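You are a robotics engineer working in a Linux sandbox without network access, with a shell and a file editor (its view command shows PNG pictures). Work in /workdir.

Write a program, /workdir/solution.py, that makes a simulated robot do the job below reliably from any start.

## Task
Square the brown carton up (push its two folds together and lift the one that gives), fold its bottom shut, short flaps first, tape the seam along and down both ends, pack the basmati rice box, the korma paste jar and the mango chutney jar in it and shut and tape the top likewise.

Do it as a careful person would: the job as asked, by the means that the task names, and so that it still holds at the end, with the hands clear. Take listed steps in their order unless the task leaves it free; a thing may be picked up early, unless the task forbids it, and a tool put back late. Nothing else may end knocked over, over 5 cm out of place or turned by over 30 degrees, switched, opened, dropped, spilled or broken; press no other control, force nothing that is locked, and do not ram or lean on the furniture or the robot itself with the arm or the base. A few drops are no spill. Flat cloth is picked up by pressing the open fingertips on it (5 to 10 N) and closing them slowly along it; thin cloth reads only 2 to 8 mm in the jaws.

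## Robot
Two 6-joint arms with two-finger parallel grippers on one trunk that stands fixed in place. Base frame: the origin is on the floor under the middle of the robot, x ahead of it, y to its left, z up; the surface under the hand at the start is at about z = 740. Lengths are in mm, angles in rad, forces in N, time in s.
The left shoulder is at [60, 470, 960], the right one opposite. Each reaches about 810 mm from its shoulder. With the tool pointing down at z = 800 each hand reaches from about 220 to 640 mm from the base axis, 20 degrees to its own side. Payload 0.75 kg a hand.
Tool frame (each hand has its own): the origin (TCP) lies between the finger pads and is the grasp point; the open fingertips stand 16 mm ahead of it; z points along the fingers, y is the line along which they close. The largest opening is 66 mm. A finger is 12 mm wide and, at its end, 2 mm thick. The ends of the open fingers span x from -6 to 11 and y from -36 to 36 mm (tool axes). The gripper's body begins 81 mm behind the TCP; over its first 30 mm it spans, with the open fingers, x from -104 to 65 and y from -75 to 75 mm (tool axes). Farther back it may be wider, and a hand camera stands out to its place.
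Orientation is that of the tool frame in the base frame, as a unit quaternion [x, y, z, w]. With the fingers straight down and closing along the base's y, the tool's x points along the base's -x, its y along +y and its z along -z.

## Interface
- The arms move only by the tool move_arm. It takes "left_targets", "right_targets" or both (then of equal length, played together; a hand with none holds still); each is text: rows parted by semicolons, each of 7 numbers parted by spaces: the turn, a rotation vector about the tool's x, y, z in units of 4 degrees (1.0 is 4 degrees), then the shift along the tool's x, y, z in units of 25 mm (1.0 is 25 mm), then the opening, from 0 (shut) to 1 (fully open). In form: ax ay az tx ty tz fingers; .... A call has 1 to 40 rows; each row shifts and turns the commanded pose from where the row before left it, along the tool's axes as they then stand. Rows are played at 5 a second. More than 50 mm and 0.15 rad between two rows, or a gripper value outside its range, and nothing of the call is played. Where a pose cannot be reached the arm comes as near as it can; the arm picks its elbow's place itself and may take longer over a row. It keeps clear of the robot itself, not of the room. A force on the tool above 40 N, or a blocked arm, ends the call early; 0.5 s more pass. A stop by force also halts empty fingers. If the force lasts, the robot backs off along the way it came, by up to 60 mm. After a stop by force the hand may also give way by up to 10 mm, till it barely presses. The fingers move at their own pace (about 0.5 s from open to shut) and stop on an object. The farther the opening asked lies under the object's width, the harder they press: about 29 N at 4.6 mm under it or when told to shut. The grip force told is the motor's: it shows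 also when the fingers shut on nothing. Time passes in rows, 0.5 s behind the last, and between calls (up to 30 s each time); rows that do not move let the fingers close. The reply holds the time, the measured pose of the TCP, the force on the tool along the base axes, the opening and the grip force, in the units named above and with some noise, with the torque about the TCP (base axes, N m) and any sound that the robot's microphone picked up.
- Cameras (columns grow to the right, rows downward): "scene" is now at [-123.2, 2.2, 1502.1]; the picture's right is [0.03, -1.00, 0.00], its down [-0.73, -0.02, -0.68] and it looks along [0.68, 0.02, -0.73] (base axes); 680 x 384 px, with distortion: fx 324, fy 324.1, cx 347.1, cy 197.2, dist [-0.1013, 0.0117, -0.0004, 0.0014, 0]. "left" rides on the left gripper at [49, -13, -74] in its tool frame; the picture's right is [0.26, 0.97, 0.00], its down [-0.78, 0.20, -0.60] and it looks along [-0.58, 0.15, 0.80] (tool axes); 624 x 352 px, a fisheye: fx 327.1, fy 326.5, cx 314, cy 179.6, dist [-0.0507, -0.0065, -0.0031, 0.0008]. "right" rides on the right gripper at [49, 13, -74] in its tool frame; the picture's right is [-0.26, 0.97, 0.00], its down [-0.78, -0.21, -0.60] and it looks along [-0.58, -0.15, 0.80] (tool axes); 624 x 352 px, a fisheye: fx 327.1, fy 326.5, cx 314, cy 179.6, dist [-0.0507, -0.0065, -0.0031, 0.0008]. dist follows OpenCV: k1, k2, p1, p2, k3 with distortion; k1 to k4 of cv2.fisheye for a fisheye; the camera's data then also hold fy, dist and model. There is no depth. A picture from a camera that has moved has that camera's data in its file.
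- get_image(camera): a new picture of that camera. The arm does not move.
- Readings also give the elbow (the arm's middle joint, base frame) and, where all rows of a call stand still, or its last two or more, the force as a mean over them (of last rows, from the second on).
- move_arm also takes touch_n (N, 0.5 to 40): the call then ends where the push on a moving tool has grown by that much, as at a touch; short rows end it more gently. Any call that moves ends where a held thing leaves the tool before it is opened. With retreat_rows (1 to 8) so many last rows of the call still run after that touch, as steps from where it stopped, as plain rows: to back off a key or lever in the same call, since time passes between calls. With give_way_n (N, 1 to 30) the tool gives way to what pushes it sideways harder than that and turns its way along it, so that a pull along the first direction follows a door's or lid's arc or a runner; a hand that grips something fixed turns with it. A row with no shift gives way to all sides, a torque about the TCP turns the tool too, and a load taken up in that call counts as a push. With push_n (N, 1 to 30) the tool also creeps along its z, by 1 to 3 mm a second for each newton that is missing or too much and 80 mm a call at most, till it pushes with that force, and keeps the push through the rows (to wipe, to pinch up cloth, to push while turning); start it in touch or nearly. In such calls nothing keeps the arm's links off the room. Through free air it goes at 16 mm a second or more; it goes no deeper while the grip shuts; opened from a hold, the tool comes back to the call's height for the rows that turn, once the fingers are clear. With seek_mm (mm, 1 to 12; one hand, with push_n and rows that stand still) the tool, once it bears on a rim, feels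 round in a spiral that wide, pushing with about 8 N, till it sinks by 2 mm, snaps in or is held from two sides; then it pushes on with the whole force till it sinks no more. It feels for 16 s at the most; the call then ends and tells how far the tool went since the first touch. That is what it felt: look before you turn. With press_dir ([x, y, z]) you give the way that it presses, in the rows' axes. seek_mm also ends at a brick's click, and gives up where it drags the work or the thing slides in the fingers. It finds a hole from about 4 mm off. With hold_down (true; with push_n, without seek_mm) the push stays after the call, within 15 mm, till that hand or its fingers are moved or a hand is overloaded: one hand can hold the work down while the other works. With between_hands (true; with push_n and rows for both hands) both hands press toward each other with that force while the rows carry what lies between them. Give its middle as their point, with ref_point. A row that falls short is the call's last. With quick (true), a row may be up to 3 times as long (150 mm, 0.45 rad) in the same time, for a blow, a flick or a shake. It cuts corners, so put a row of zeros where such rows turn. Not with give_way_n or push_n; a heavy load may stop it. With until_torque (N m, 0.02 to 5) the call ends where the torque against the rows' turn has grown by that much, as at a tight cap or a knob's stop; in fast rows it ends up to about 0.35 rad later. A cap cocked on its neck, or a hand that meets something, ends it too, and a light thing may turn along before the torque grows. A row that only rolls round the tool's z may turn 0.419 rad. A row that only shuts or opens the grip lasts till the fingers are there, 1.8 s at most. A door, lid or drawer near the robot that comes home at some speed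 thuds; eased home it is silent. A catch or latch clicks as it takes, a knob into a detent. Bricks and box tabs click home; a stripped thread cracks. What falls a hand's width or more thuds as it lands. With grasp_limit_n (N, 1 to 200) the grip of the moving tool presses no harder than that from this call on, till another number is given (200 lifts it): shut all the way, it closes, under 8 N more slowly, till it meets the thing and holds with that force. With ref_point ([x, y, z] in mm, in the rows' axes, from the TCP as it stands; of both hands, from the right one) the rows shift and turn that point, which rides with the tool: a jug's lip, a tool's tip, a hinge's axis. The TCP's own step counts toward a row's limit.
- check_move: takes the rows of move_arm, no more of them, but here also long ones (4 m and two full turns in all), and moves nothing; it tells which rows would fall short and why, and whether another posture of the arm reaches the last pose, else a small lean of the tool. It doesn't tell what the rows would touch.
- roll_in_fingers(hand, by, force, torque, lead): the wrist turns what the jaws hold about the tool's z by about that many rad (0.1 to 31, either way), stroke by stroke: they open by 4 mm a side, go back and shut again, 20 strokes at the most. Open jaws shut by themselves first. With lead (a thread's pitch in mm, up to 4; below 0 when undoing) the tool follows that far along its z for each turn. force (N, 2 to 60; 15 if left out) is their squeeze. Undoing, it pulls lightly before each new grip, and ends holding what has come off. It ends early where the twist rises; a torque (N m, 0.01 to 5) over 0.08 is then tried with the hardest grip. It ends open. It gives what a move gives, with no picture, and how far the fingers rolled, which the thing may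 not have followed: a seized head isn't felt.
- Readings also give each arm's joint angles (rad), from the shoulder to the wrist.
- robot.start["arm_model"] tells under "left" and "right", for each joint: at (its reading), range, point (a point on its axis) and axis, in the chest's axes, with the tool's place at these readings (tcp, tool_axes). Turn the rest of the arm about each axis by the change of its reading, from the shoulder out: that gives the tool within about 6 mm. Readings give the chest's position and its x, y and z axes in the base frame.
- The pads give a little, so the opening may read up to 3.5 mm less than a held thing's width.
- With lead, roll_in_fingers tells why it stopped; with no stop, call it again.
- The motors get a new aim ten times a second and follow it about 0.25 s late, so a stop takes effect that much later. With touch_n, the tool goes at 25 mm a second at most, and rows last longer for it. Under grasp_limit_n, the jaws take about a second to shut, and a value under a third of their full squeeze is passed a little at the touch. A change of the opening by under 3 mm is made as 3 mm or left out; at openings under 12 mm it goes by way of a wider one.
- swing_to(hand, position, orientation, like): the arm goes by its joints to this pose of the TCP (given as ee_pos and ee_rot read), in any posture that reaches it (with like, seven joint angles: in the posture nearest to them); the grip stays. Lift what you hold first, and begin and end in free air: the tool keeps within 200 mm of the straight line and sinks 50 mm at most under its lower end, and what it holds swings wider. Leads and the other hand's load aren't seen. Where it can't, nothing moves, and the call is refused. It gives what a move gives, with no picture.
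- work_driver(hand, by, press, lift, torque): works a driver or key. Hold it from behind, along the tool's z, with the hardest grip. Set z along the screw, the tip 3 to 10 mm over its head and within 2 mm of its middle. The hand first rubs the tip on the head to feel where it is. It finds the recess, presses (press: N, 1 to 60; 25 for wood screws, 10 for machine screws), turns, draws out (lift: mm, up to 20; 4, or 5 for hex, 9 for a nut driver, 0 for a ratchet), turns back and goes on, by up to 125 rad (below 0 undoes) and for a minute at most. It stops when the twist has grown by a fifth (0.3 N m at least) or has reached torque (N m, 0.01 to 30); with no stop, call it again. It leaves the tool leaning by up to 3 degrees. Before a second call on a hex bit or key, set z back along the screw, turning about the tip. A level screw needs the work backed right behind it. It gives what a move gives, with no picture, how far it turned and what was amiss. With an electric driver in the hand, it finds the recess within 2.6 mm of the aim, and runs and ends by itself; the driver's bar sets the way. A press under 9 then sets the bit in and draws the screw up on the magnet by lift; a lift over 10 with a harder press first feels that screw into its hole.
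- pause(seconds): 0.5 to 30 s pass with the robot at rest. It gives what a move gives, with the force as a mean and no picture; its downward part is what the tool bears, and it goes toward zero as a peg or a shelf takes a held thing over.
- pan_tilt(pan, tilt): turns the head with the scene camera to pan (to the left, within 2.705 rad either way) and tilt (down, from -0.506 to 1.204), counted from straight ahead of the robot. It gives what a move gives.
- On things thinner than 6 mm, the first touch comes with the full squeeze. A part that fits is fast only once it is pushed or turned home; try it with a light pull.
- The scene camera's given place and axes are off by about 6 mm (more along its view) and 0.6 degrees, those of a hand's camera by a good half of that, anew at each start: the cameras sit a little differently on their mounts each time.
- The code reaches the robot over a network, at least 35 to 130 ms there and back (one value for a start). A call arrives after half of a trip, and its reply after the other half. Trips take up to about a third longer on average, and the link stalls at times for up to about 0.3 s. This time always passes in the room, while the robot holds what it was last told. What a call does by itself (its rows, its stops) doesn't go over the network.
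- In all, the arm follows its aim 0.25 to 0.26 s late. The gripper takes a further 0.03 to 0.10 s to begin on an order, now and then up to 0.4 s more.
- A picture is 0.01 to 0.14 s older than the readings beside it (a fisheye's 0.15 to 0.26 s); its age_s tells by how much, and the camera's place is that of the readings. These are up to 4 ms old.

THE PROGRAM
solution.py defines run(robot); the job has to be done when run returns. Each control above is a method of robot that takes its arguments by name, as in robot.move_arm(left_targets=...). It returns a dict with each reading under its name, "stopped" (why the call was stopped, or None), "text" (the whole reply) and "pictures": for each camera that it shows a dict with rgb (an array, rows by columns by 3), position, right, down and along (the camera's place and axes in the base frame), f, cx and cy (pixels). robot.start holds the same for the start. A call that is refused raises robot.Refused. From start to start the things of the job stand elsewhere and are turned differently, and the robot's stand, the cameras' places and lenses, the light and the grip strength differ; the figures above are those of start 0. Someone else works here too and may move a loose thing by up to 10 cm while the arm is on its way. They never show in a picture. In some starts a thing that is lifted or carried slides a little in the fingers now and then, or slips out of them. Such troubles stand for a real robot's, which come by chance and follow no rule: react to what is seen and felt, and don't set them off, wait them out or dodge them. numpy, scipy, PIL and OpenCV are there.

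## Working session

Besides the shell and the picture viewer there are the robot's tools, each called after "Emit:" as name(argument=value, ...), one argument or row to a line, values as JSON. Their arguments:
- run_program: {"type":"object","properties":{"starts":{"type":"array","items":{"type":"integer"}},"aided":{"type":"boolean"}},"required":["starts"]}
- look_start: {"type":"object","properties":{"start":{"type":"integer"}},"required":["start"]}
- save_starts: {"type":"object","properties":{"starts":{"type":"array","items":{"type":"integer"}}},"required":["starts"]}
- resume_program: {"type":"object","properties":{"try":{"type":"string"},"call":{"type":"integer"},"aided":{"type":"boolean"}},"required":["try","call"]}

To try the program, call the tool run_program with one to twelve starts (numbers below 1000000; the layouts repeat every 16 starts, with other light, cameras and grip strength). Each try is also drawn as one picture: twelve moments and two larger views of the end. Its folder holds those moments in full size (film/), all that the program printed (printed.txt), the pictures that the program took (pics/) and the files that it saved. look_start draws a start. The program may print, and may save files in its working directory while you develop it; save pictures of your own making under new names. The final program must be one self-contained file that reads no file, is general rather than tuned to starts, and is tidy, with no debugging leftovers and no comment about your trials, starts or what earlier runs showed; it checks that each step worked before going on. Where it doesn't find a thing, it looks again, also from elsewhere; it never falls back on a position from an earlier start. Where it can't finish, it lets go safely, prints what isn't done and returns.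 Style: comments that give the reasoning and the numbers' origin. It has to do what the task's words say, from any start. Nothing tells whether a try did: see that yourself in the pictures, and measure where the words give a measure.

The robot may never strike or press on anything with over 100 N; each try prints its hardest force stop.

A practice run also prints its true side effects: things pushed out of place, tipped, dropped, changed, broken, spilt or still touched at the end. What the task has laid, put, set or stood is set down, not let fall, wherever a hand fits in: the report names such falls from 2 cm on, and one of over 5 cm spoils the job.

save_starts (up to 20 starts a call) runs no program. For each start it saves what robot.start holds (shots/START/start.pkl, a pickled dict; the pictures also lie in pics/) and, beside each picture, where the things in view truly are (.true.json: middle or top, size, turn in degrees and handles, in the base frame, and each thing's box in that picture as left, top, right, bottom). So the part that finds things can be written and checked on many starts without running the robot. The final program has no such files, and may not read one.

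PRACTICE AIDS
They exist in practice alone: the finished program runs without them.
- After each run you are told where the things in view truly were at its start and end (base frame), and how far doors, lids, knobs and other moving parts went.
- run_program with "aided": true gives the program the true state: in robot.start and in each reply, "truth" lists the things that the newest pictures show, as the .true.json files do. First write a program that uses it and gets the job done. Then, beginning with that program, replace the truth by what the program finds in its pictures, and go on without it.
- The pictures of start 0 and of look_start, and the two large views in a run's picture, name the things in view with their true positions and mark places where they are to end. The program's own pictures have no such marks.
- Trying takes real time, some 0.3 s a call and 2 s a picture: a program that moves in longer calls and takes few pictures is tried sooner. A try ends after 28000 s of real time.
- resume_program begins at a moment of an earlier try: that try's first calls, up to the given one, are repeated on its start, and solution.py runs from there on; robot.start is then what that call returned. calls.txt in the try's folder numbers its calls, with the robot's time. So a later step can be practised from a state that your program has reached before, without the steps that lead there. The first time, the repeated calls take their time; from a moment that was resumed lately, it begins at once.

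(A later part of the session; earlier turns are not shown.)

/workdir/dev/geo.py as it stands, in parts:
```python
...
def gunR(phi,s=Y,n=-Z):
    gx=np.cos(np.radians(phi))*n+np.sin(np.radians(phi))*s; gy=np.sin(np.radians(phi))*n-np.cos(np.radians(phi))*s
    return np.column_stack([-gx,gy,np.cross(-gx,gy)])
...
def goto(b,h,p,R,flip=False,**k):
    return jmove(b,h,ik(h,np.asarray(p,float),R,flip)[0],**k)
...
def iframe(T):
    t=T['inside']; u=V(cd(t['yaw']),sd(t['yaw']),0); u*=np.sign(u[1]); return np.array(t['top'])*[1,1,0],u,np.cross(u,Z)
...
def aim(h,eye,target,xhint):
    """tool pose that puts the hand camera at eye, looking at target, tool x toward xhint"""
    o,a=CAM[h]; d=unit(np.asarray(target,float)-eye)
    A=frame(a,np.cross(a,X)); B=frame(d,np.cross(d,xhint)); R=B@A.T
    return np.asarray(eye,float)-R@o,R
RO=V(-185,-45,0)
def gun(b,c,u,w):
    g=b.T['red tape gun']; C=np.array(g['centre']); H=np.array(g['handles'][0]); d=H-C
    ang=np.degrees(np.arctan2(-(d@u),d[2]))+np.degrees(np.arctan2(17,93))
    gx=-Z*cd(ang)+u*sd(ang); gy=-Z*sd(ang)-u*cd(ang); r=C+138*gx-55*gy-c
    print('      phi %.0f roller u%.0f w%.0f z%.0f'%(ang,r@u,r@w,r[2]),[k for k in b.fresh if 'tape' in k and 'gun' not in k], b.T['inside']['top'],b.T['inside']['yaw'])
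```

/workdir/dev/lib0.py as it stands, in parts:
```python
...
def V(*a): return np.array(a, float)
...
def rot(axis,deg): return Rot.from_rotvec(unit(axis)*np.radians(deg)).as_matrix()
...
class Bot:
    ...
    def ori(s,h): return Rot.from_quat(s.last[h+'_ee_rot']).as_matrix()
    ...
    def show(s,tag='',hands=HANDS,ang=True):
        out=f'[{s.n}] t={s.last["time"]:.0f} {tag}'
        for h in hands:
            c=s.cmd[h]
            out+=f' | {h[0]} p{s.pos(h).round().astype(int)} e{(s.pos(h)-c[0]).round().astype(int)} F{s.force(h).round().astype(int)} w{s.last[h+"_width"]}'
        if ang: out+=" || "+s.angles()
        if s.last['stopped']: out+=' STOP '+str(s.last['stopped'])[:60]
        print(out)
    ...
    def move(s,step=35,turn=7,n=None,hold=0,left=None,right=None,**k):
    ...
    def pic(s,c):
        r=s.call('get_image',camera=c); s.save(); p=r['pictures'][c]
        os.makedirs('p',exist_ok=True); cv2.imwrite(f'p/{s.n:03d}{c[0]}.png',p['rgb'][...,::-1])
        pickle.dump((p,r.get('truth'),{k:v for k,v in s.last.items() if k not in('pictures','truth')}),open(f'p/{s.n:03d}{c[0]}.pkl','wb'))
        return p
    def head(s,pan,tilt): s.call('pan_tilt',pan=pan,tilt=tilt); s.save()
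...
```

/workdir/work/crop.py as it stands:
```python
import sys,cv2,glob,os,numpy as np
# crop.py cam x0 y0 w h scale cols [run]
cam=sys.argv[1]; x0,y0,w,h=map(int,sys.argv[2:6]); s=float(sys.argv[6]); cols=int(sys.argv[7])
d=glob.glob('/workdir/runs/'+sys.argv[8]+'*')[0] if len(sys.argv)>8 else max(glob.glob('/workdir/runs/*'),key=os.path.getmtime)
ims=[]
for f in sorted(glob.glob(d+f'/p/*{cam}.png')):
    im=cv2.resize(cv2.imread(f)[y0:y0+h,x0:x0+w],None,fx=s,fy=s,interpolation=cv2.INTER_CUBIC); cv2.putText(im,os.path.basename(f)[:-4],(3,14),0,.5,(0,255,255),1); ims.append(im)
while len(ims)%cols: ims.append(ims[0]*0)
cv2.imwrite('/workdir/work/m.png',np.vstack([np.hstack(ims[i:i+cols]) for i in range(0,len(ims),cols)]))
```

View /workdir/work/m.png

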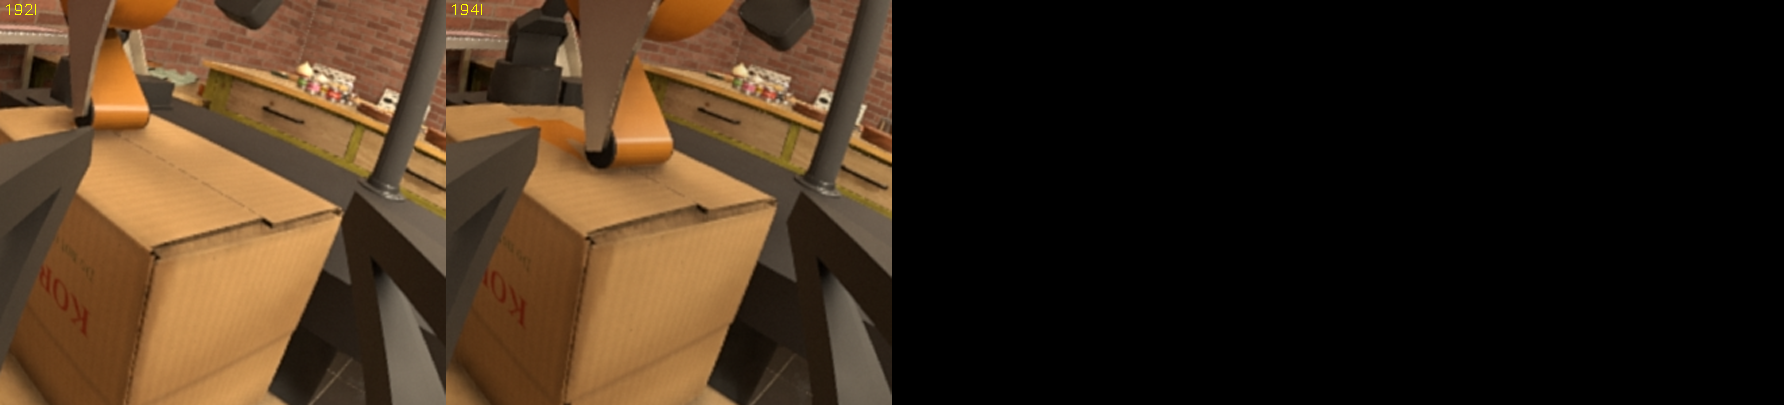

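```bash
cd /workdir; cat > dev/e.py <<'E'
def run(robot):
    b=Bot(robot); T=b.T; b.pic('scene'); c,u,w=iframe(T); b.head(-0.25,1.0)
    b.move(left=(b.cmd['left'][0]-8*Z,None,0.35),hold=3); b.show()
    def go(uu,z,phi=0,**k):
        R0=gunR(phi,u); b.move(right=(c+u*uu+w*6+Z*z-R0@RO,R0@rot(Y,-7)),**k); b.show((uu,z,phi),['right']); gun(b,c,u,w)
        print('      twist err',np.degrees(Rot.from_matrix(b.cmd['right'][1].T@b.ori('right')).as_rotvec()),b.last['right_moment'])
    go(-160,868,50,step=15); 
    for uu in (-125,-105,-90,-80):
        go(uu,872,50,step=5,hold=2); go(uu,890,50,step=5); b.pic('scene'); go(-170,890,50,step=10); b.pic('scene'); go(-150,872,50,step=10)
E
./mk dev/e.py 034 170
```

```text
(no output)
```

Emit:
resume_program(
  try="034_start10",
  call=170,
  aided=true,
)

```text
start 10: the program ran to its end; ended at 280 s after 28 calls; force stops 0; side effects: kit carton back bottom is still touched; kit carton front bottom is still touched; kit gun is still touched; picture: runs/040_start10/film.png
truly, at the start (base frame, mm): brown carton middle [445.0, -55.0, 742.0], turned -90.0 degrees; basmati rice box middle [572.0, 280.0, 773.0], turned 40.0 degrees; brown carton inside top [400.0, -55.0, 818.0], turned -90.0 degrees; korma paste jar middle [610.0, 165.0, 773.0], turned 123.0 degrees; mango chutney jar middle [447.0, 241.0, 773.0], turned -113.0 degrees; brown carton left bottom flap middle [360.0, -20.0, 748.0], turned to 0.0 degrees (shut 90.0, open 0.0); brown carton front bottom flap middle [356.0, -55.0, 742.0], turned to 0.0 degrees (shut 90.0, open 0.0); lid middle [447.0, 241.0, 802.0], turned -113.0 degrees; brown carton left wall middle [445.0, -20.0, 748.0], turned to 2.0 degrees (shut 90.0, open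 0.0); brown carton back bottom flap middle [356.0, -205.0, 751.0], turned to 0.0 degrees (shut 90.0, open 0.0); brown carton back wall middle [445.0, -205.0, 751.0], turned to 178.0 degrees (shut 90.0, open 0.0); brown carton left top flap middle [530.0, -20.0, 748.0], turned to 0.0 degrees (shut 90.0, open 0.0); brown carton front top flap middle [534.0, -55.0, 742.0], turned to 0.0 degrees (shut 90.0, open 0.0); gold star middle [445.0, 395.0, 777.0], turned -90.0 degrees; brown carton back top flap middle [534.0, -205.0, 751.0], turned to 0.0 degrees (shut 90.0, open 0.0); wooden bead middle [380.0, 456.0, 752.0], turned 90.0 degrees
truly, at the end (base frame, mm): brown carton middle [258.0, -25.0, 866.0], turned -95.0 degrees; basmati rice box middle [572.0, 280.0, 773.0], turned 40.0 degrees; brown carton inside top [335.0, -32.0, 911.0], turned -95.0 degrees; korma paste jar middle [610.0, 165.0, 773.0], turned 123.0 degrees; mango chutney jar middle [447.0, 241.0, 773.0], turned -113.0 degrees; brown carton left bottom flap middle [339.0, 39.0, 913.0], turned to 90.0 degrees (shut 90.0, open 0.0); brown carton front bottom flap middle [296.0, -29.0, 917.0], turned to 90.3 degrees (shut 90.0, open 0.0); red tape gun middle [298.0, -318.0, 908.0], turned 96.0 degrees; brown carton back bottom flap middle [373.0, -41.0, 917.0], turned to 89.4 degrees (shut 90.0, open 0.0); brown carton left wall middle [344.0, 77.0, 866.0], turned to 87.6 degrees (shut 90.0, open 0.0); brown carton back wall middle [411.0, -44.0, 866.0], turned to 92.4 degrees (shut 90.0, open 0.0); brown carton right bottom flap middle [330.0, -108.0, 913.0], turned to 90.4 degrees (shut 90.0, open 0.0); brown carton front top flap middle [256.0, -25.0, 778.0], turned to -3.8 degrees (shut 90.0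, open 0.0); brown carton right wall middle [325.0, -146.0, 866.0], turned to 87.7 degrees (shut 90.0, open 0.0); brown carton right top flap middle [325.0, -145.0, 781.0], turned to 1.4 degrees (shut 90.0, open 0.0); lid middle [447.0, 241.0, 802.0], turned -113.0 degrees
truly, parts that move: brown carton left bottom flap turns from 90 (shut) to 0 (open) degrees: 0 at the start, 0 to 90 on the way, 90 at the end; brown carton front bottom flap turns from 90 (shut) to 0 (open) degrees: 0 at the start, 0 to 90.3 on the way, 90.3 at the end; brown carton left wall turns from 90 (shut) to 0 (open) degrees: 2 at the start, 2 to 87.6 on the way, 87.6 at the end; brown carton back bottom flap turns from 90 (shut) to 0 (open) degrees: 0 at the start, 0 to 89.4 on the way, 89.4 at the end; brown carton back wall turns from 90 (shut) to 0 (open) degrees: 178 at the start, 92.4 to 178 on the way, 92.4 at the end; brown carton left top flap turns from 90 (shut) to 0 (open) degrees: 0 at the start, -1.1 to 0 on the way, -1.1 at the end; brown carton front top flap turns from 90 (shut) to 0 (open) degrees: 0 at the start, -3.8 to 0.1 on the way, -3.8 at the end; brown carton back top flap turns from 90 (shut) to 0 (open) degrees: 0 at the start, 0 to 0 on the way, 0 at the end
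```

```bash
cd /workdir; ./last 3 0.85;  python3 work/crop.py s 290 110 160 130 2.6 4
```

```text
runs/040_start10/
[173] t=245  | l p[336  30 934] e[ 5 -4 16] F[ 1  1 19] w23.8 | r p[ 309 -249 1061] e[ 1 -1 -4] F[ 1  9 -6] w21.6 || bbf=89 fbf=90 ftf=-4 lbf=90 ltf=-1 lw=88 rbf=90 rtf=1 rw=88
[174] t=248 (-160, 868, 50) | r p[ 304 -359  957] e[1 1 4] F[0 2 3] w21.6 || bbf=89 fbf=90 ftf=-4 lbf=90 ltf=-1 lw=88 rbf=90 rtf=1 rw=88
      phi 47 roller u-153 w0 z861 [] [335.0, -32.0, 911.0] -95.0
      twist err [ 0.  -0.2 -0.5] [-0.14, 0.3, -0.02]
[175] t=251 (-125, 872, 50) | r p[ 307 -332  956] e[ 1 -7  0] F[-1 -9  0] w21.6 || bbf=89 fbf=90 ftf=-4 lbf=90 ltf=-1 lw=88 rbf=90 rtf=1 rw=88
      phi 45 roller u-130 w0 z855 [] [335.0, -32.0, 911.0] -95.0
      twist err [-0.5  0.2 -2.2] [-0.33, 0.05, 0.17]
[176] t=252 (-125, 890, 50) | r p[ 306 -331  971] e[ 0 -6 -4] F[ -1  -3 -14] w21.6 || bbf=89 fbf=90 ftf=-4 lbf=90 ltf=-1 lw=88 rbf=90 rtf=1 rw=88
      phi 45 roller u-129 w0 z869 [] [335.0, -32.0, 911.0] -95.0
      twist err [-0.7  0.1 -2.6] [-0.32, -0.23, 0.03]
[178] t=254 (-170, 890, 50) | r p[ 303 -368  974] e[1 2 0] F[  1   8 -12] w21.6 || bbf=89 fbf=90 ftf=-4 lbf=90 lw=88 rbf=90 rtf=1 rw=88
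      phi 47 roller u-164 w0 z879 [] [335.0, -32.0, 911.0] -95.0
      twist err [-0.2 -0.1 -0.8] [-0.15, -0.22, -0.25]
[180] t=255 (-150, 872, 50) | r p[ 304 -353  957] e[ 0 -3  1] F[-2 -6  0] w21.6 || bbf=89 fbf=90 ftf=-4 lbf=90 lw=88 rbf=90 rtf=1 rw=88
      phi 46 roller u-150 w-1 z858 [] [335.0, -32.0, 911.0] -95.0
      twist err [-0.3 -0.4 -1.2] [-0.16, 0.28, 0.08]
[181] t=258 (-105, 872, 50) | r p[ 312 -320  955] e[  4 -15  -2] F[ -1 -14   1] w22.3 || bbf=89 fbf=90 ftf=-4 lbf=90 lw=88 rbf=90 rtf=1 rw=88
      phi 38 roller u-130 w5 z836 [] [335.0, -32.0, 911.0] -95.0
      twist err [-1.9  1.  -4.3] [-0.7, 0.34, 0.28]
[182] t=259 (-105, 890, 50) | r p[ 310 -318  969] e[  2 -12  -5] F[  0  -5 -16] w22.3 || bbf=89 fbf=90 ftf=-4 lbf=90 lw=88 rbf=90 rtf=1 rw=88
      phi 38 roller u-128 w2 z851 [] [335.0, -32.0, 911.0] -95.0
      twist err [-1.6  0.6 -4.8] [-0.64, -0.22, 0.09]
[184] t=261 (-170, 890, 50) | r p[ 304 -371  975] e[ 2 -1  0] F[  1   8 -12] w22.3 || bbf=89 fbf=90 ftf=-4 lbf=90 lw=88 rbf=90 rtf=1 rw=88
      phi 42 roller u-175 w1 z866 [] [335.0, -32.0, 911.0] -95.0
      twist err [-0.1 -0.1 -0.8] [-0.14, -0.22, -0.23]
[186] t=262 (-150, 872, 50) | r p[ 305 -355  956] e[ 1 -5 -1] F[ 0 -6  1] w22.3 || bbf=89 fbf=90 ftf=-4 lbf=90 lw=88 rbf=90 rtf=1 rw=88
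      phi 41 roller u-160 w0 z844 [] [335.0, -32.0, 911.0] -95.0
      twist err [-0.2 -0.3 -1. ] [-0.15, 0.21, 0.14]
[187] t=266 (-90, 872, 50) | r p[ 313 -306  955] e[  3 -16  -2] F[ -1 -14   1] w23.8 || bbf=89 fbf=90 ftf=-4 lbf=90 lw=88 rbf=90 rtf=1 rw=88
      phi 33 roller u-129 w3 z822 [] [335.0, -32.0, 911.0] -95.0
      twist err [-1.9  1.1 -5. ] [-0.85, 0.35, 0.26]
[188] t=267 (-90, 890, 50) | r p[ 311 -304  968] e[  2 -14  -6] F[  0  -6 -15] w23.8 || bbf=89 fbf=90 ftf=-4 lbf=90 lw=88 rbf=90 rtf=1 rw=88
      phi 32 roller u-128 w2 z836 [] [335.0, -32.0, 911.0] -95.0
      twist err [-1.7  0.8 -5.5] [-0.81, -0.19, 0.08]
[190] t=269 (-170, 890, 50) | r p[ 303 -370  974] e[ 1  0 -1] F[  0   8 -12] w22.7 || bbf=89 fbf=90 ftf=-4 lbf=90 lw=88 rbf=90 rtf=1 rw=88
      phi 40 roller u-175 w-1 z861 [] [335.0, -32.0, 911.0] -95.0
      twist err [-0.2 -0.1 -0.9] [-0.18, -0.25, -0.19]
[192] t=271 (-150, 872, 50) | r p[ 306 -355  956] e[ 2 -5 -1] F[-1 -6  1] w22.7 || bbf=89 fbf=90 ftf=-4 lbf=90 lw=88 rbf=90 rtf=1 rw=88
      phi 40 roller u-160 w0 z841 [] [335.0, -32.0, 911.0] -95.0
      twist err [-0.5 -0.2 -1. ] [-0.14, 0.27, 0.02]
[193] t=274 (-80, 872, 50) | r p[ 314 -297  955] e[  4 -17  -2] F[ -1 -14   1] w24.5 || bbf=89 fbf=90 ftf=-4 lbf=90 lw=88 rbf=90 rtf=2 rw=88
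      phi 29 roller u-128 w3 z812 [] [335.0, -32.0, 911.0] -95.0
      twist err [-1.9  1.1 -5.6] [-0.97, 0.26, 0.28]
[194] t=276 (-80, 890, 50) | r p[ 313 -294  967] e[  3 -14  -8] F[  0  -5 -17] w24.5 || bbf=89 fbf=90 ftf=-4 lbf=90 lw=88 rbf=90 rtf=1 rw=88
      phi 28 roller u-129 w2 z823 [] [335.0, -32.0, 911.0] -95.0
      twist err [-1.7  0.6 -6.4] [-0.93, -0.27, 0.05]
[196] t=278 (-170, 890, 50) | r p[ 304 -370  974] e[ 1  0 -1] F[  1   8 -12] w23.0 || bbf=89 fbf=90 ftf=-4 lbf=90 lw=88 rbf=90 rtf=1 rw=88
      phi 40 roller u-176 w-1 z857 [] [335.0, -32.0, 911.0] -95.0
      twist err [-0.2 -0.1 -0.9] [-0.15, -0.21, -0.22]
[198] t=280 (-150, 872, 50) | r p[ 304 -353  956] e[ 0 -3 -1] F[-1 -7  1] w23.0 || bbf=89 fbf=90 ftf=-4 lbf=90 lw=88 rbf=90 rtf=1 rw=88
      phi 40 roller u-159 w-3 z837 [] [335.0, -32.0, 911.0] -95.0
      twist err [-0.3 -0.4 -1. ] [-0.15, 0.22, 0.15]
```

View /workdir/work/m.png

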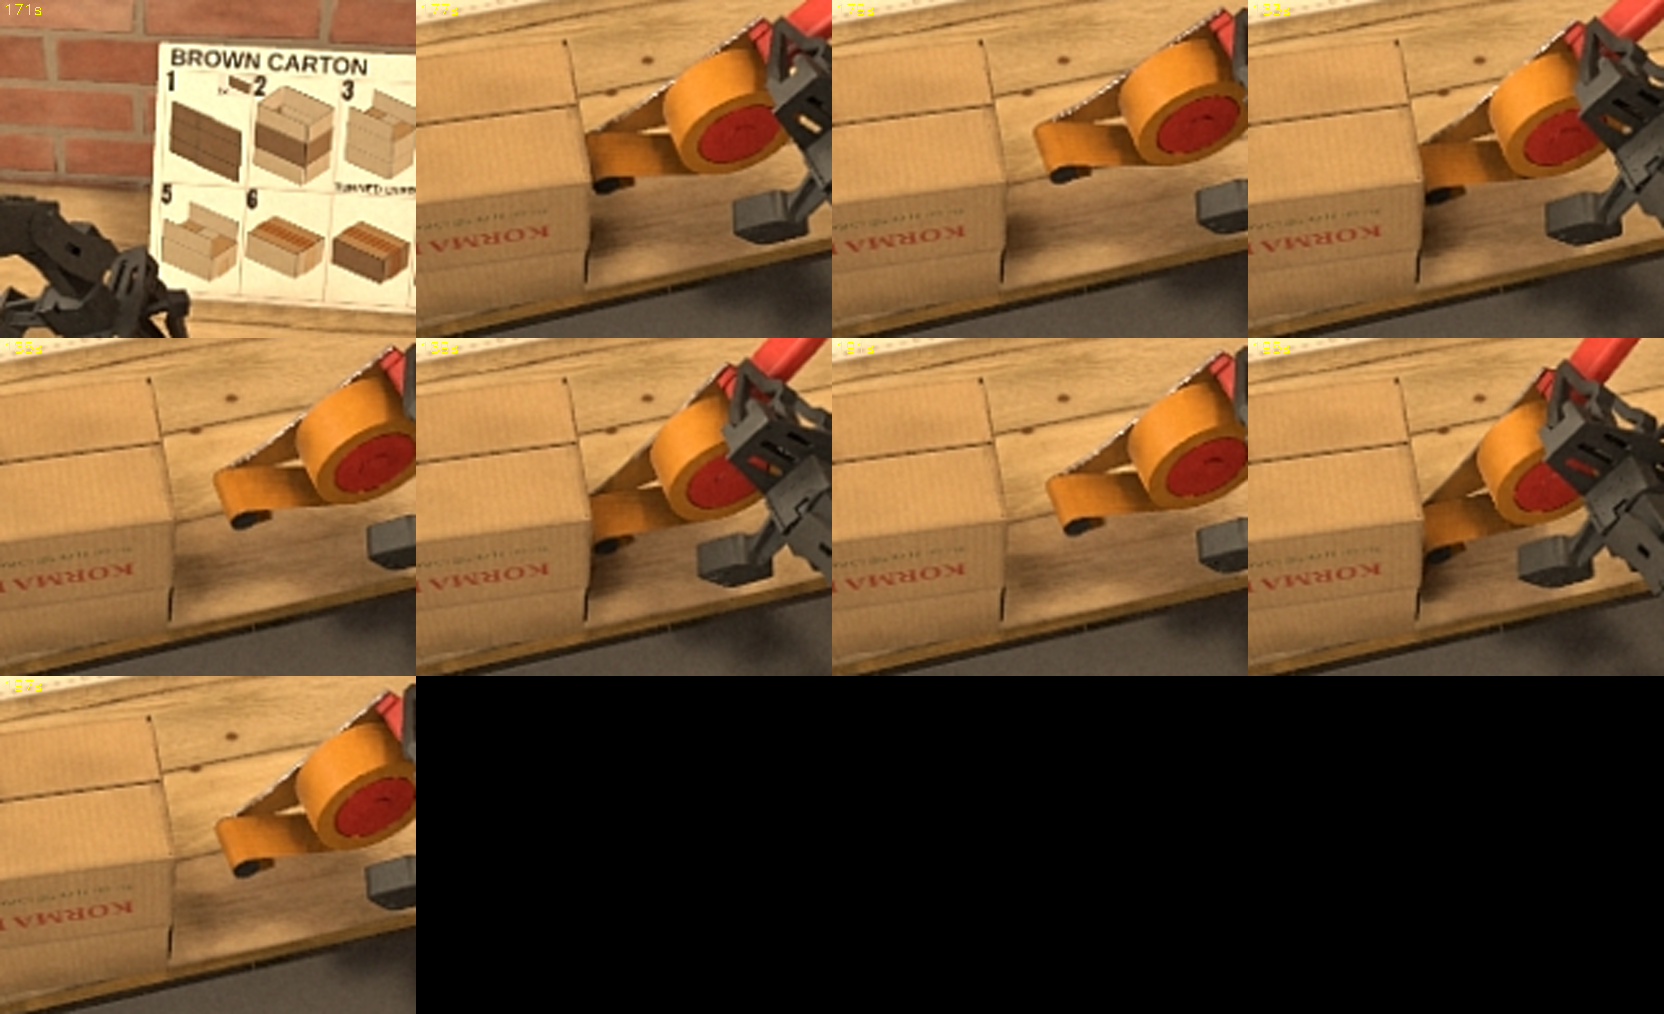

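```bash
cd /workdir; cat > dev/e.py <<'E'
def run(robot):
    b=Bot(robot); T=b.T; b.pic('scene'); c,u,w=iframe(T); b.head(-0.25,1.0)
    b.move(left=(b.cmd['left'][0]-4*Z,None,0.35),hold=3); b.show()
    def go(uu,z,phi=0,**k):
        R0=gunR(phi,u); b.move(right=(c+u*uu+w*10+Z*z-R0@RO,R0@rot(Y,-7)),**k); b.show((uu,z,phi),['right'],0); gun(b,c,u,w)
        print('      twist err',np.degrees(Rot.from_matrix(b.cmd['right'][1].T@b.ori('right')).as_rotvec()),b.last['right_moment'])
    go(-160,900,80,step=15); 
    for uu in (-125,-115,-107,-100,-93):
        go(uu,900,80,step=5,hold=2); b.pic('scene')
    go(-100,920,80,step=5); b.pic('scene'); go(-170,920,80,step=10); b.pic('scene')
E
./mk dev/e.py 034 170
```

```text
(no output)
```

Emit:
resume_program(
  try="034_start10",
  call=170,
  aided=true,
)

```text
start 10: the program ran to its end; ended at 249 s after 4 calls; force stops 0; side effects: kit carton back bottom is still touched; kit carton front bottom is still touched; kit gun is still touched; picture: runs/041_start10/film.png
truly, at the start (base frame, mm): brown carton middle [445.0, -55.0, 742.0], turned -90.0 degrees; basmati rice box middle [572.0, 280.0, 773.0], turned 40.0 degrees; brown carton inside top [400.0, -55.0, 818.0], turned -90.0 degrees; korma paste jar middle [610.0, 165.0, 773.0], turned 123.0 degrees; mango chutney jar middle [447.0, 241.0, 773.0], turned -113.0 degrees; brown carton left bottom flap middle [360.0, -20.0, 748.0], turned to 0.0 degrees (shut 90.0, open 0.0); brown carton front bottom flap middle [356.0, -55.0, 742.0], turned to 0.0 degrees (shut 90.0, open 0.0); lid middle [447.0, 241.0, 802.0], turned -113.0 degrees; brown carton left wall middle [445.0, -20.0, 748.0], turned to 2.0 degrees (shut 90.0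, open 0.0); brown carton back bottom flap middle [356.0, -205.0, 751.0], turned to 0.0 degrees (shut 90.0, open 0.0); brown carton back wall middle [445.0, -205.0, 751.0], turned to 178.0 degrees (shut 90.0, open 0.0); brown carton left top flap middle [530.0, -20.0, 748.0], turned to 0.0 degrees (shut 90.0, open 0.0); brown carton front top flap middle [534.0, -55.0, 742.0], turned to 0.0 degrees (shut 90.0, open 0.0); gold star middle [445.0, 395.0, 777.0], turned -90.0 degrees; brown carton back top flap middle [534.0, -205.0, 751.0], turned to 0.0 degrees (shut 90.0, open 0.0); wooden bead middle [380.0, 456.0, 752.0], turned 90.0 degrees
truly, at the end (base frame, mm): brown carton middle [255.0, -25.0, 866.0], turned -94.0 degrees; basmati rice box middle [572.0, 280.0, 773.0], turned 40.0 degrees; brown carton inside top [331.0, -31.0, 911.0], turned -94.0 degrees; mango chutney jar middle [447.0, 241.0, 773.0], turned -113.0 degrees; brown carton left bottom flap middle [335.0, 40.0, 913.0], turned to 90.0 degrees (shut 90.0, open 0.0); red tape gun middle [304.0, -309.0, 876.0], turned 91.0 degrees; brown carton front bottom flap middle [293.0, -28.0, 917.0], turned to 90.3 degrees (shut 90.0, open 0.0); brown carton back bottom flap middle [369.0, -40.0, 917.0], turned to 89.5 degrees (shut 90.0, open 0.0); brown carton left wall middle [340.0, 78.0, 866.0], turned to 87.5 degrees (shut 90.0, open 0.0); brown carton back wall middle [407.0, -43.0, 866.0], turned to 92.5 degrees (shut 90.0, open 0.0); brown carton right bottom flap middle [327.0, -108.0, 913.0], turned to 90.4 degrees (shut 90.0, open 0.0); brown carton front top flap middle [253.0, -25.0, 778.0], turned to -1.9 degrees (shut 90.0, open 0.0); brown carton right wall middle [322.0, -145.0, 866.0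], turned to 87.5 degrees (shut 90.0, open 0.0); brown carton right top flap middle [322.0, -145.0, 781.0], turned to 0.9 degrees (shut 90.0, open 0.0); lid middle [447.0, 241.0, 802.0], turned -113.0 degrees; gold star middle [445.0, 395.0, 777.0], turned -90.0 degrees
truly, parts that move: brown carton left bottom flap turns from 90 (shut) to 0 (open) degrees: 0 at the start, 0 to 90 on the way, 90 at the end; brown carton front bottom flap turns from 90 (shut) to 0 (open) degrees: 0 at the start, 0 to 90.3 on the way, 90.3 at the end; brown carton left wall turns from 90 (shut) to 0 (open) degrees: 2 at the start, 2 to 87.5 on the way, 87.5 at the end; brown carton back bottom flap turns from 90 (shut) to 0 (open) degrees: 0 at the start, 0 to 89.5 on the way, 89.5 at the end; brown carton back wall turns from 90 (shut) to 0 (open) degrees: 178 at the start, 92.5 to 178 on the way, 92.5 at the end; brown carton left top flap turns from 90 (shut) to 0 (open) degrees: 0 at the start, -1.1 to 0 on the way, -1.1 at the end; brown carton front top flap turns from 90 (shut) to 0 (open) degrees: 0 at the start, -1.9 to 0.1 on the way, -1.9 at the end; brown carton back top flap turns from 90 (shut) to 0 (open) degrees: 0 at the start, 0 to 0 on the way, 0 at the end
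```

```bash
cd /workdir; ./last 3 0.85;  python3 work/crop.py s 290 110 160 130 2.6 4
```

```text
runs/041_start10/
[173] t=245  | l p[335  31 934] e[ 4 -4 12] F[ 2  0 17] w23.8 | r p[ 309 -249 1061] e[ 1 -1 -4] F[ 1  9 -6] w21.6 || bbf=90 fbf=90 ftf=-2 lbf=90 ltf=-1 lw=88 rbf=90 rtf=1 rw=88
    >> right hand out of reach, approached as far as the arm can: row 14 (row 14: the arm would meet the robot's body; short by 11.0 mm and 0.07 rad)
Traceback (most recent call last):
  File "solution.py", line 214, in run
    try: _run(robot)
         ~~~~^^^^^^^
  File "solution.py", line 206, in run
    go(-160,900,80,step=15);
    ~~^^^^^^^^^^^^^^^^^^^^^
  File "solution.py", line 204, in go
    R0=gunR(phi,u); b.move(right=(c+u*uu+w*10+Z*z-R0@RO,R0@rot(Y,-7)),**k); b.show((uu,z,phi),['right'],0); gun(b,c,u,w)
                    ~~~~~~^^^^^^^^^^^^^^^^^^^^^^^^^^^^^^^^^^^^^^^^^^^^^^^^
  File "solution.py", line 81, in move
    return s.play(plans,**k)
           ~~~~~~^^^^^^^^^^^
  File "solution.py", line 60, in play
    s.save(); raise RuntimeError('fell short')
              ^^^^^^^^^^^^^^^^^^^^^^^^^^^^^^^^
RuntimeError: fell short
```

View /workdir/work/m.png

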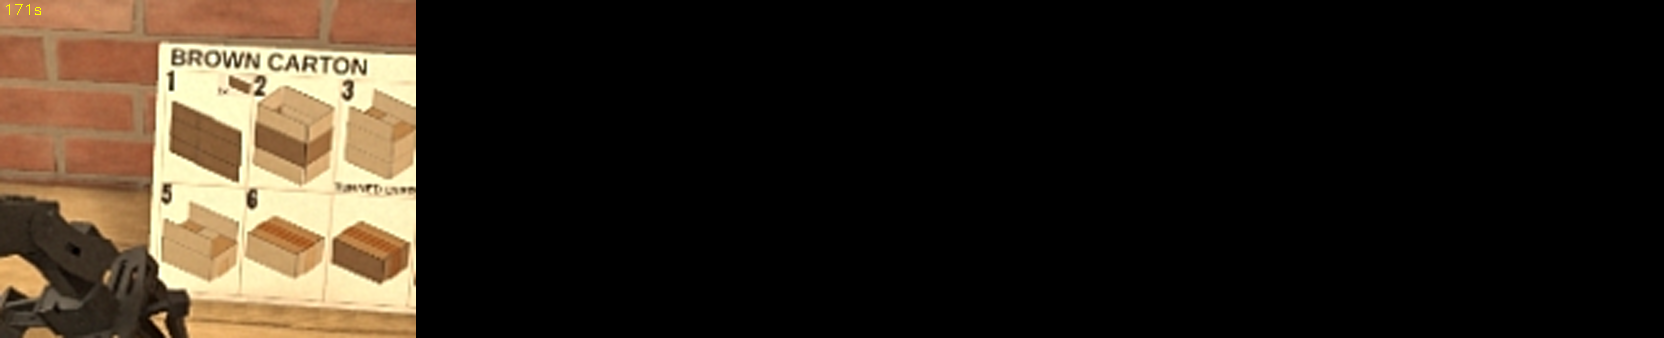

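```bash
cd /workdir; cat > dev/e.py <<'E'
def run(robot):
    b=Bot(robot); T=b.T; b.pic('scene'); c,u,w=iframe(T); b.head(-0.25,1.0)
    b.move(left=(b.cmd['left'][0]-4*Z,None,0.35),hold=3); b.show()
    def go(uu,z,phi=0,**k):
        R0=gunR(phi,u); b.move(right=(c+u*uu+w*10+Z*z-R0@RO,R0@rot(Y,-7)),**k); b.show((uu,z,phi),['right'],0); gun(b,c,u,w)
        print('      twist err',np.degrees(Rot.from_matrix(b.cmd['right'][1].T@b.ori('right')).as_rotvec()),b.last['right_moment'])
    go(-160,900,62,step=15); 
    for uu,z in ((-125,900),(-115,905),(-107,912),(-100,918),(-93,925)):
        go(uu,z,62,step=5,hold=2); b.pic('scene')
    go(-95,940,62,step=5); b.pic('scene'); go(-170,920,62,step=10); b.pic('scene')
E
./mk dev/e.py 034 170
```

```text
(no output)
```

Emit:
resume_program(
  try="034_start10",
  call=170,
  aided=true,
)

```text
start 10: the program ran to its end; ended at 261 s after 18 calls; force stops 0; side effects: kit carton back bottom is still touched; kit carton front bottom is still touched; kit gun is still touched; picture: runs/042_start10/film.png
truly, at the start (base frame, mm): brown carton middle [445.0, -55.0, 742.0], turned -90.0 degrees; basmati rice box middle [572.0, 280.0, 773.0], turned 40.0 degrees; brown carton inside top [400.0, -55.0, 818.0], turned -90.0 degrees; korma paste jar middle [610.0, 165.0, 773.0], turned 123.0 degrees; mango chutney jar middle [447.0, 241.0, 773.0], turned -113.0 degrees; brown carton left bottom flap middle [360.0, -20.0, 748.0], turned to 0.0 degrees (shut 90.0, open 0.0); brown carton front bottom flap middle [356.0, -55.0, 742.0], turned to 0.0 degrees (shut 90.0, open 0.0); lid middle [447.0, 241.0, 802.0], turned -113.0 degrees; brown carton left wall middle [445.0, -20.0, 748.0], turned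 to 2.0 degrees (shut 90.0, open 0.0); brown carton back bottom flap middle [356.0, -205.0, 751.0], turned to 0.0 degrees (shut 90.0, open 0.0); brown carton back wall middle [445.0, -205.0, 751.0], turned to 178.0 degrees (shut 90.0, open 0.0); brown carton left top flap middle [530.0, -20.0, 748.0], turned to 0.0 degrees (shut 90.0, open 0.0); brown carton front top flap middle [534.0, -55.0, 742.0], turned to 0.0 degrees (shut 90.0, open 0.0); gold star middle [445.0, 395.0, 777.0], turned -90.0 degrees; brown carton back top flap middle [534.0, -205.0, 751.0], turned to 0.0 degrees (shut 90.0, open 0.0); wooden bead middle [380.0, 456.0, 752.0], turned 90.0 degrees
truly, at the end (base frame, mm): brown carton middle [255.0, -25.0, 866.0], turned -94.0 degrees; basmati rice box middle [572.0, 280.0, 773.0], turned 40.0 degrees; brown carton inside top [331.0, -31.0, 911.0], turned -94.0 degrees; korma paste jar middle [610.0, 165.0, 773.0], turned 123.0 degrees; mango chutney jar middle [447.0, 241.0, 773.0], turned -113.0 degrees; brown carton left bottom flap middle [336.0, 40.0, 913.0], turned to 90.0 degrees (shut 90.0, open 0.0); red tape gun middle [301.0, -344.0, 927.0], turned 95.0 degrees; brown carton front bottom flap middle [293.0, -28.0, 917.0], turned to 90.3 degrees (shut 90.0, open 0.0); brown carton back bottom flap middle [370.0, -40.0, 917.0], turned to 89.4 degrees (shut 90.0, open 0.0); brown carton left wall middle [340.0, 78.0, 866.0], turned to 87.5 degrees (shut 90.0, open 0.0); brown carton back wall middle [408.0, -43.0, 866.0], turned to 92.5 degrees (shut 90.0, open 0.0); brown carton right bottom flap middle [327.0, -107.0, 913.0], turned to 90.4 degrees (shut 90.0, open 0.0); brown carton front top flap middle [253.0, -25.0, 778.0],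 turned to -2.1 degrees (shut 90.0, open 0.0); brown carton right wall middle [322.0, -145.0, 866.0], turned to 87.5 degrees (shut 90.0, open 0.0); brown carton right top flap middle [322.0, -145.0, 781.0], turned to 0.9 degrees (shut 90.0, open 0.0); lid middle [447.0, 241.0, 802.0], turned -113.0 degrees
truly, parts that move: brown carton left bottom flap turns from 90 (shut) to 0 (open) degrees: 0 at the start, 0 to 90 on the way, 90 at the end; brown carton front bottom flap turns from 90 (shut) to 0 (open) degrees: 0 at the start, 0 to 90.3 on the way, 90.3 at the end; brown carton left wall turns from 90 (shut) to 0 (open) degrees: 2 at the start, 2 to 87.5 on the way, 87.5 at the end; brown carton back bottom flap turns from 90 (shut) to 0 (open) degrees: 0 at the start, 0 to 89.5 on the way, 89.4 at the end; brown carton back wall turns from 90 (shut) to 0 (open) degrees: 178 at the start, 92.5 to 178 on the way, 92.5 at the end; brown carton left top flap turns from 90 (shut) to 0 (open) degrees: 0 at the start, -1.1 to 0 on the way, -1.1 at the end; brown carton front top flap turns from 90 (shut) to 0 (open) degrees: 0 at the start, -2.1 to 0.1 on the way, -2.1 at the end; brown carton back top flap turns from 90 (shut) to 0 (open) degrees: 0 at the start, 0 to 0 on the way, 0 at the end
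```

```bash
cd /workdir; ./last 3 0.85;  python3 work/crop.py s 290 110 160 130 2.6 4
```

```text
runs/042_start10/
[173] t=245  | l p[335  31 934] e[ 4 -4 12] F[ 2  0 17] w23.8 | r p[ 309 -249 1061] e[ 1 -1 -4] F[ 1  9 -6] w21.6 || bbf=90 fbf=90 ftf=-2 lbf=90 ltf=-1 lw=88 rbf=90 rtf=1 rw=88
[174] t=248 (-160, 900, 62) | r p[ 307 -372  951] e[1 2 3] F[1 2 3] w21.6
      phi 59 roller u-149 w3 z888 [] [331.0, -31.0, 911.0] -94.0
      twist err [-0.3 -0.5 -0.7] [-0.2, 0.3, -0.04]
    >> heard: rip
[175] t=251 (-125, 900, 62) | r p[ 310 -350  946] e[  1 -11  -1] F[ -2 -12   0] w21.6
      phi 56 roller u-130 w5 z876 [] [331.0, -31.0, 911.0] -94.0
      twist err [-1.2  1.3 -2.7] [-0.44, -0.13, 0.16]
[177] t=252 (-115, 905, 62) | r p[ 311 -346  948] e[  1 -17  -4] F[ -1 -11 -15] w21.6
      phi 53 roller u-130 w6 z869 [] [331.0, -31.0, 911.0] -94.0
      twist err [-2.1  2.1 -4.7] [-0.66, -0.22, 0.15]
[179] t=254 (-107, 912, 62) | r p[ 313 -340  954] e[  3 -19  -5] F[  0 -11 -15] w22.3
      phi 50 roller u-129 w8 z867 [] [331.0, -31.0, 911.0] -94.0
      twist err [-2.4  2.3 -5.2] [-0.75, -0.23, 0.12]
[181] t=256 (-100, 918, 62) | r p[ 314 -333  960] e[  3 -18  -5] F[  0 -11 -15] w23.0
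      phi 46 roller u-129 w6 z861 [] [331.0, -31.0, 911.0] -94.0
      twist err [-2.3  2.2 -5.8] [-0.84, -0.24, 0.13]
[183] t=257 (-93, 925, 62) | r p[ 315 -326  965] e[  4 -18  -7] F[  0 -11 -14] w24.1
      phi 42 roller u-129 w7 z856 [] [331.0, -31.0, 911.0] -94.0
      twist err [-2.3  2.2 -6.4] [-0.96, -0.2, 0.13]
[185] t=258 (-95, 940, 62) | r p[ 314 -324  980] e[  2 -14  -8] F[ -1  -7 -16] w24.5
      phi 42 roller u-128 w5 z872 [] [331.0, -31.0, 911.0] -94.0
      twist err [-1.9  1.3 -6.3] [-0.92, -0.22, 0.13]
[187] t=261 (-170, 920, 62) | r p[ 307 -384  968] e[2 0 1] F[  1   7 -12] w23.8
      phi 49 roller u-175 w2 z877 [] [331.0, -31.0, 911.0] -94.0
      twist err [-0.4  0.1 -1.2] [-0.17, -0.23, -0.19]
```

View /workdir/work/m.png

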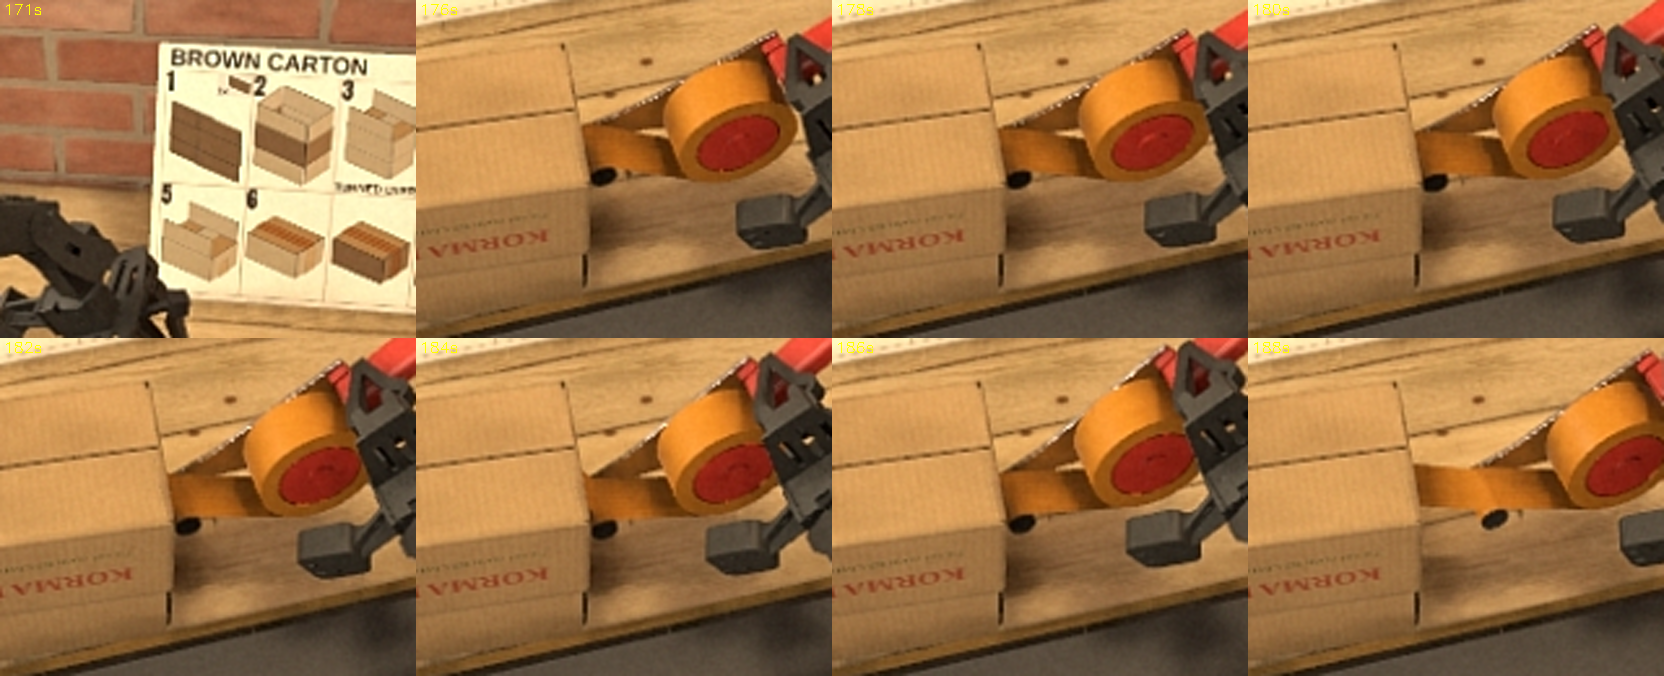

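```bash
cd /workdir; cat > dev/e.py <<'E'
def run(robot):
    b=Bot(robot); T=b.T; b.pic('scene'); c,u,w=iframe(T)
    goto(b,'left',*aim('left',V(500,150,960),V(330,90,870),Z)); b.pic('left')
    def go(uu,z,phi=0,**k):
        R0=gunR(phi,u); b.move(right=(c+u*uu+w*6+Z*z-R0@RO,R0@rot(Y,-7)),**k); b.pic('left'); b.show((uu,z,phi),['right'],0); gun(b,c,u,w)
    go(80,918,-4,step=8); go(112,918,-4,step=8); go(132,918,-4,step=5); go(136,900,-4,step=5); go(134,885,-4,step=5); go(134,875,-4,step=5)
    go(160,875,0,step=5); go(170,875,15,step=5);  go(170,950,15,step=10)
    go(100,1050,0,step=10)
E
./mk dev/e.py 039 194
```

```text
(no output)
```

Emit:
resume_program(
  try="039_start10",
  call=194,
  aided=true,
)

```text
start 10: the program ran to its end; ended at 276 s after 2 calls; force stops 0; side effects: kit gun is still touched; picture: runs/043_start10/film.png
truly, at the start (base frame, mm): brown carton middle [445.0, -55.0, 742.0], turned -90.0 degrees; basmati rice box middle [572.0, 280.0, 773.0], turned 40.0 degrees; brown carton inside top [400.0, -55.0, 818.0], turned -90.0 degrees; korma paste jar middle [610.0, 165.0, 773.0], turned 123.0 degrees; mango chutney jar middle [447.0, 241.0, 773.0], turned -113.0 degrees; brown carton left bottom flap middle [360.0, -20.0, 748.0], turned to 0.0 degrees (shut 90.0, open 0.0); brown carton front bottom flap middle [356.0, -55.0, 742.0], turned to 0.0 degrees (shut 90.0, open 0.0); lid middle [447.0, 241.0, 802.0], turned -113.0 degrees; brown carton left wall middle [445.0, -20.0, 748.0], turned to 2.0 degrees (shut 90.0, open 0.0); brown carton back bottom flap middle [356.0, -205.0, 751.0], turned to 0.0 degrees (shut 90.0, open 0.0); brown carton back wall middle [445.0, -205.0, 751.0], turned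 to 178.0 degrees (shut 90.0, open 0.0); brown carton left top flap middle [530.0, -20.0, 748.0], turned to 0.0 degrees (shut 90.0, open 0.0); brown carton front top flap middle [534.0, -55.0, 742.0], turned to 0.0 degrees (shut 90.0, open 0.0); gold star middle [445.0, 395.0, 777.0], turned -90.0 degrees; brown carton back top flap middle [534.0, -205.0, 751.0], turned to 0.0 degrees (shut 90.0, open 0.0); wooden bead middle [380.0, 456.0, 752.0], turned 90.0 degrees
truly, at the end (base frame, mm): brown carton middle [250.0, -23.0, 866.0], turned -94.0 degrees; basmati rice box middle [572.0, 280.0, 773.0], turned 40.0 degrees; brown carton inside top [326.0, -28.0, 911.0], turned -94.0 degrees; mango chutney jar middle [447.0, 241.0, 773.0], turned -113.0 degrees; red tape gun middle [326.0, 12.0, 1082.0], turned -91.0 degrees; brown carton left wall middle [334.0, 80.0, 866.0], turned to 87.4 degrees (shut 90.0, open 0.0); brown carton left bottom flap middle [330.0, 42.0, 913.0], turned to 89.9 degrees (shut 90.0, open 0.0); brown carton back bottom flap middle [364.0, -37.0, 918.0], turned to 88.6 degrees (shut 90.0, open 0.0); lid middle [447.0, 241.0, 802.0], turned -113.0 degrees; brown carton back wall middle [403.0, -40.0, 866.0], turned to 92.6 degrees (shut 90.0, open 0.0); brown carton left top flap middle [334.0, 81.0, 782.0], turned to -1.1 degrees (shut 90.0, open 0.0); brown carton front bottom flap middle [288.0, -26.0, 918.0], turned to 88.9 degrees (shut 90.0, open 0.0); brown carton back top flap middle [402.0, -40.0, 778.0], turned to 0.9 degrees (shut 90.0, open 0.0); brown carton front top flap middle [250.0, -23.0, 778.0], turned to 0.3 degrees (shut 90.0, open 0.0); gold star middle [445.0, 395.0, 777.0], turned -90.0 degrees; red candle middle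 [532.0, 423.0, 773.0], turned 90.0 degrees
truly, parts that move: brown carton left bottom flap turns from 90 (shut) to 0 (open) degrees: 0 at the start, 0 to 90 on the way, 89.9 at the end; brown carton front bottom flap turns from 90 (shut) to 0 (open) degrees: 0 at the start, 0 to 89.9 on the way, 88.9 at the end; brown carton left wall turns from 90 (shut) to 0 (open) degrees: 2 at the start, 2 to 87.4 on the way, 87.4 at the end; brown carton back bottom flap turns from 90 (shut) to 0 (open) degrees: 0 at the start, 0 to 89.6 on the way, 88.6 at the end; brown carton back wall turns from 90 (shut) to 0 (open) degrees: 178 at the start, 92.6 to 178 on the way, 92.6 at the end; brown carton left top flap turns from 90 (shut) to 0 (open) degrees: 0 at the start, -1.1 to 0 on the way, -1.1 at the end; brown carton front top flap turns from 90 (shut) to 0 (open) degrees: 0 at the start, 0 to 0.3 on the way, 0.3 at the end; brown carton back top flap turns from 90 (shut) to 0 (open) degrees: 0 at the start, 0 to 0.9 on the way, 0.9 at the end
```

```bash
cd /workdir; ./last 3 0.85;  python3 work/crop.py l 150 0 330 300 1.35 4
```

```text
runs/043_start10/
    >> left hand out of reach, approached as far as the arm can: row 1 (row 1: joint 2 at its end (1 is at the shoulder); short by 5.0 mm and 0.017 rad)
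Traceback (most recent call last):
  File "solution.py", line 212, in run
    try: _run(robot)
         ~~~~^^^^^^^
  File "solution.py", line 202, in run
    goto(b,'left',*aim('left',V(500,150,960),V(330,90,870),Z)); b.pic('left')
    ~~~~^^^^^^^^^^^^^^^^^^^^^^^^^^^^^^^^^^^^^^^^^^^^^^^^^^^^^^
  File "solution.py", line 181, in goto
    return jmove(b,h,ik(h,np.asarray(p,float),R,flip)[0],**k)
  File "solution.py", line 176, in jmove
    return b.play({h:P+P[-1:]*hold},check=False)
           ~~~~~~^^^^^^^^^^^^^^^^^^^^^^^^^^^^^^^
  File "solution.py", line 60, in play
    s.save(); raise RuntimeError('fell short')
              ^^^^^^^^^^^^^^^^^^^^^^^^^^^^^^^^
RuntimeError: fell shortTraceback (most recent call last):
  File "/workdir/work/crop.py", line 9, in <module>
    cv2.imwrite('/workdir/work/m.png',np.vstack([np.hstack(ims[i:i+cols]) for i in range(0,len(ims),cols)]))
                                      ~~~~~~~~~^^^^^^^^^^^^^^^^^^^^^^^^^^^^^^^^^^^^^^^^^^^^^^^^^^^^^^^^^^^^
    return _nx.concatenate(arrs, 0, dtype=dtype, casting=casting)
           ~~~~~~~~~~~~~~~^^^^^^^^^^^^^^^^^^^^^^^^^^^^^^^^^^^^^^^
ValueError: need at least one array to concatenate
```

View /workdir/work/m.png

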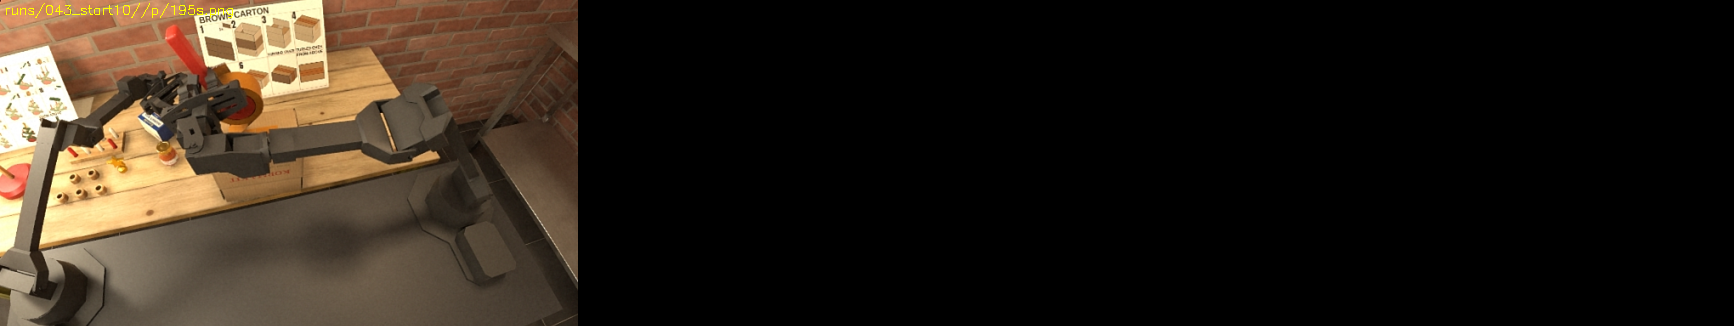

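```bash
cd /workdir; sed -i "s/    goto(b,'left',\*aim('left',V(500,150,960),V(330,90,870),Z)); b.pic('left')/    rel(b,'left',[0,60,-20])/" dev/e.py; ./mk dev/e.py 039 194
```

```text
(no output)
```

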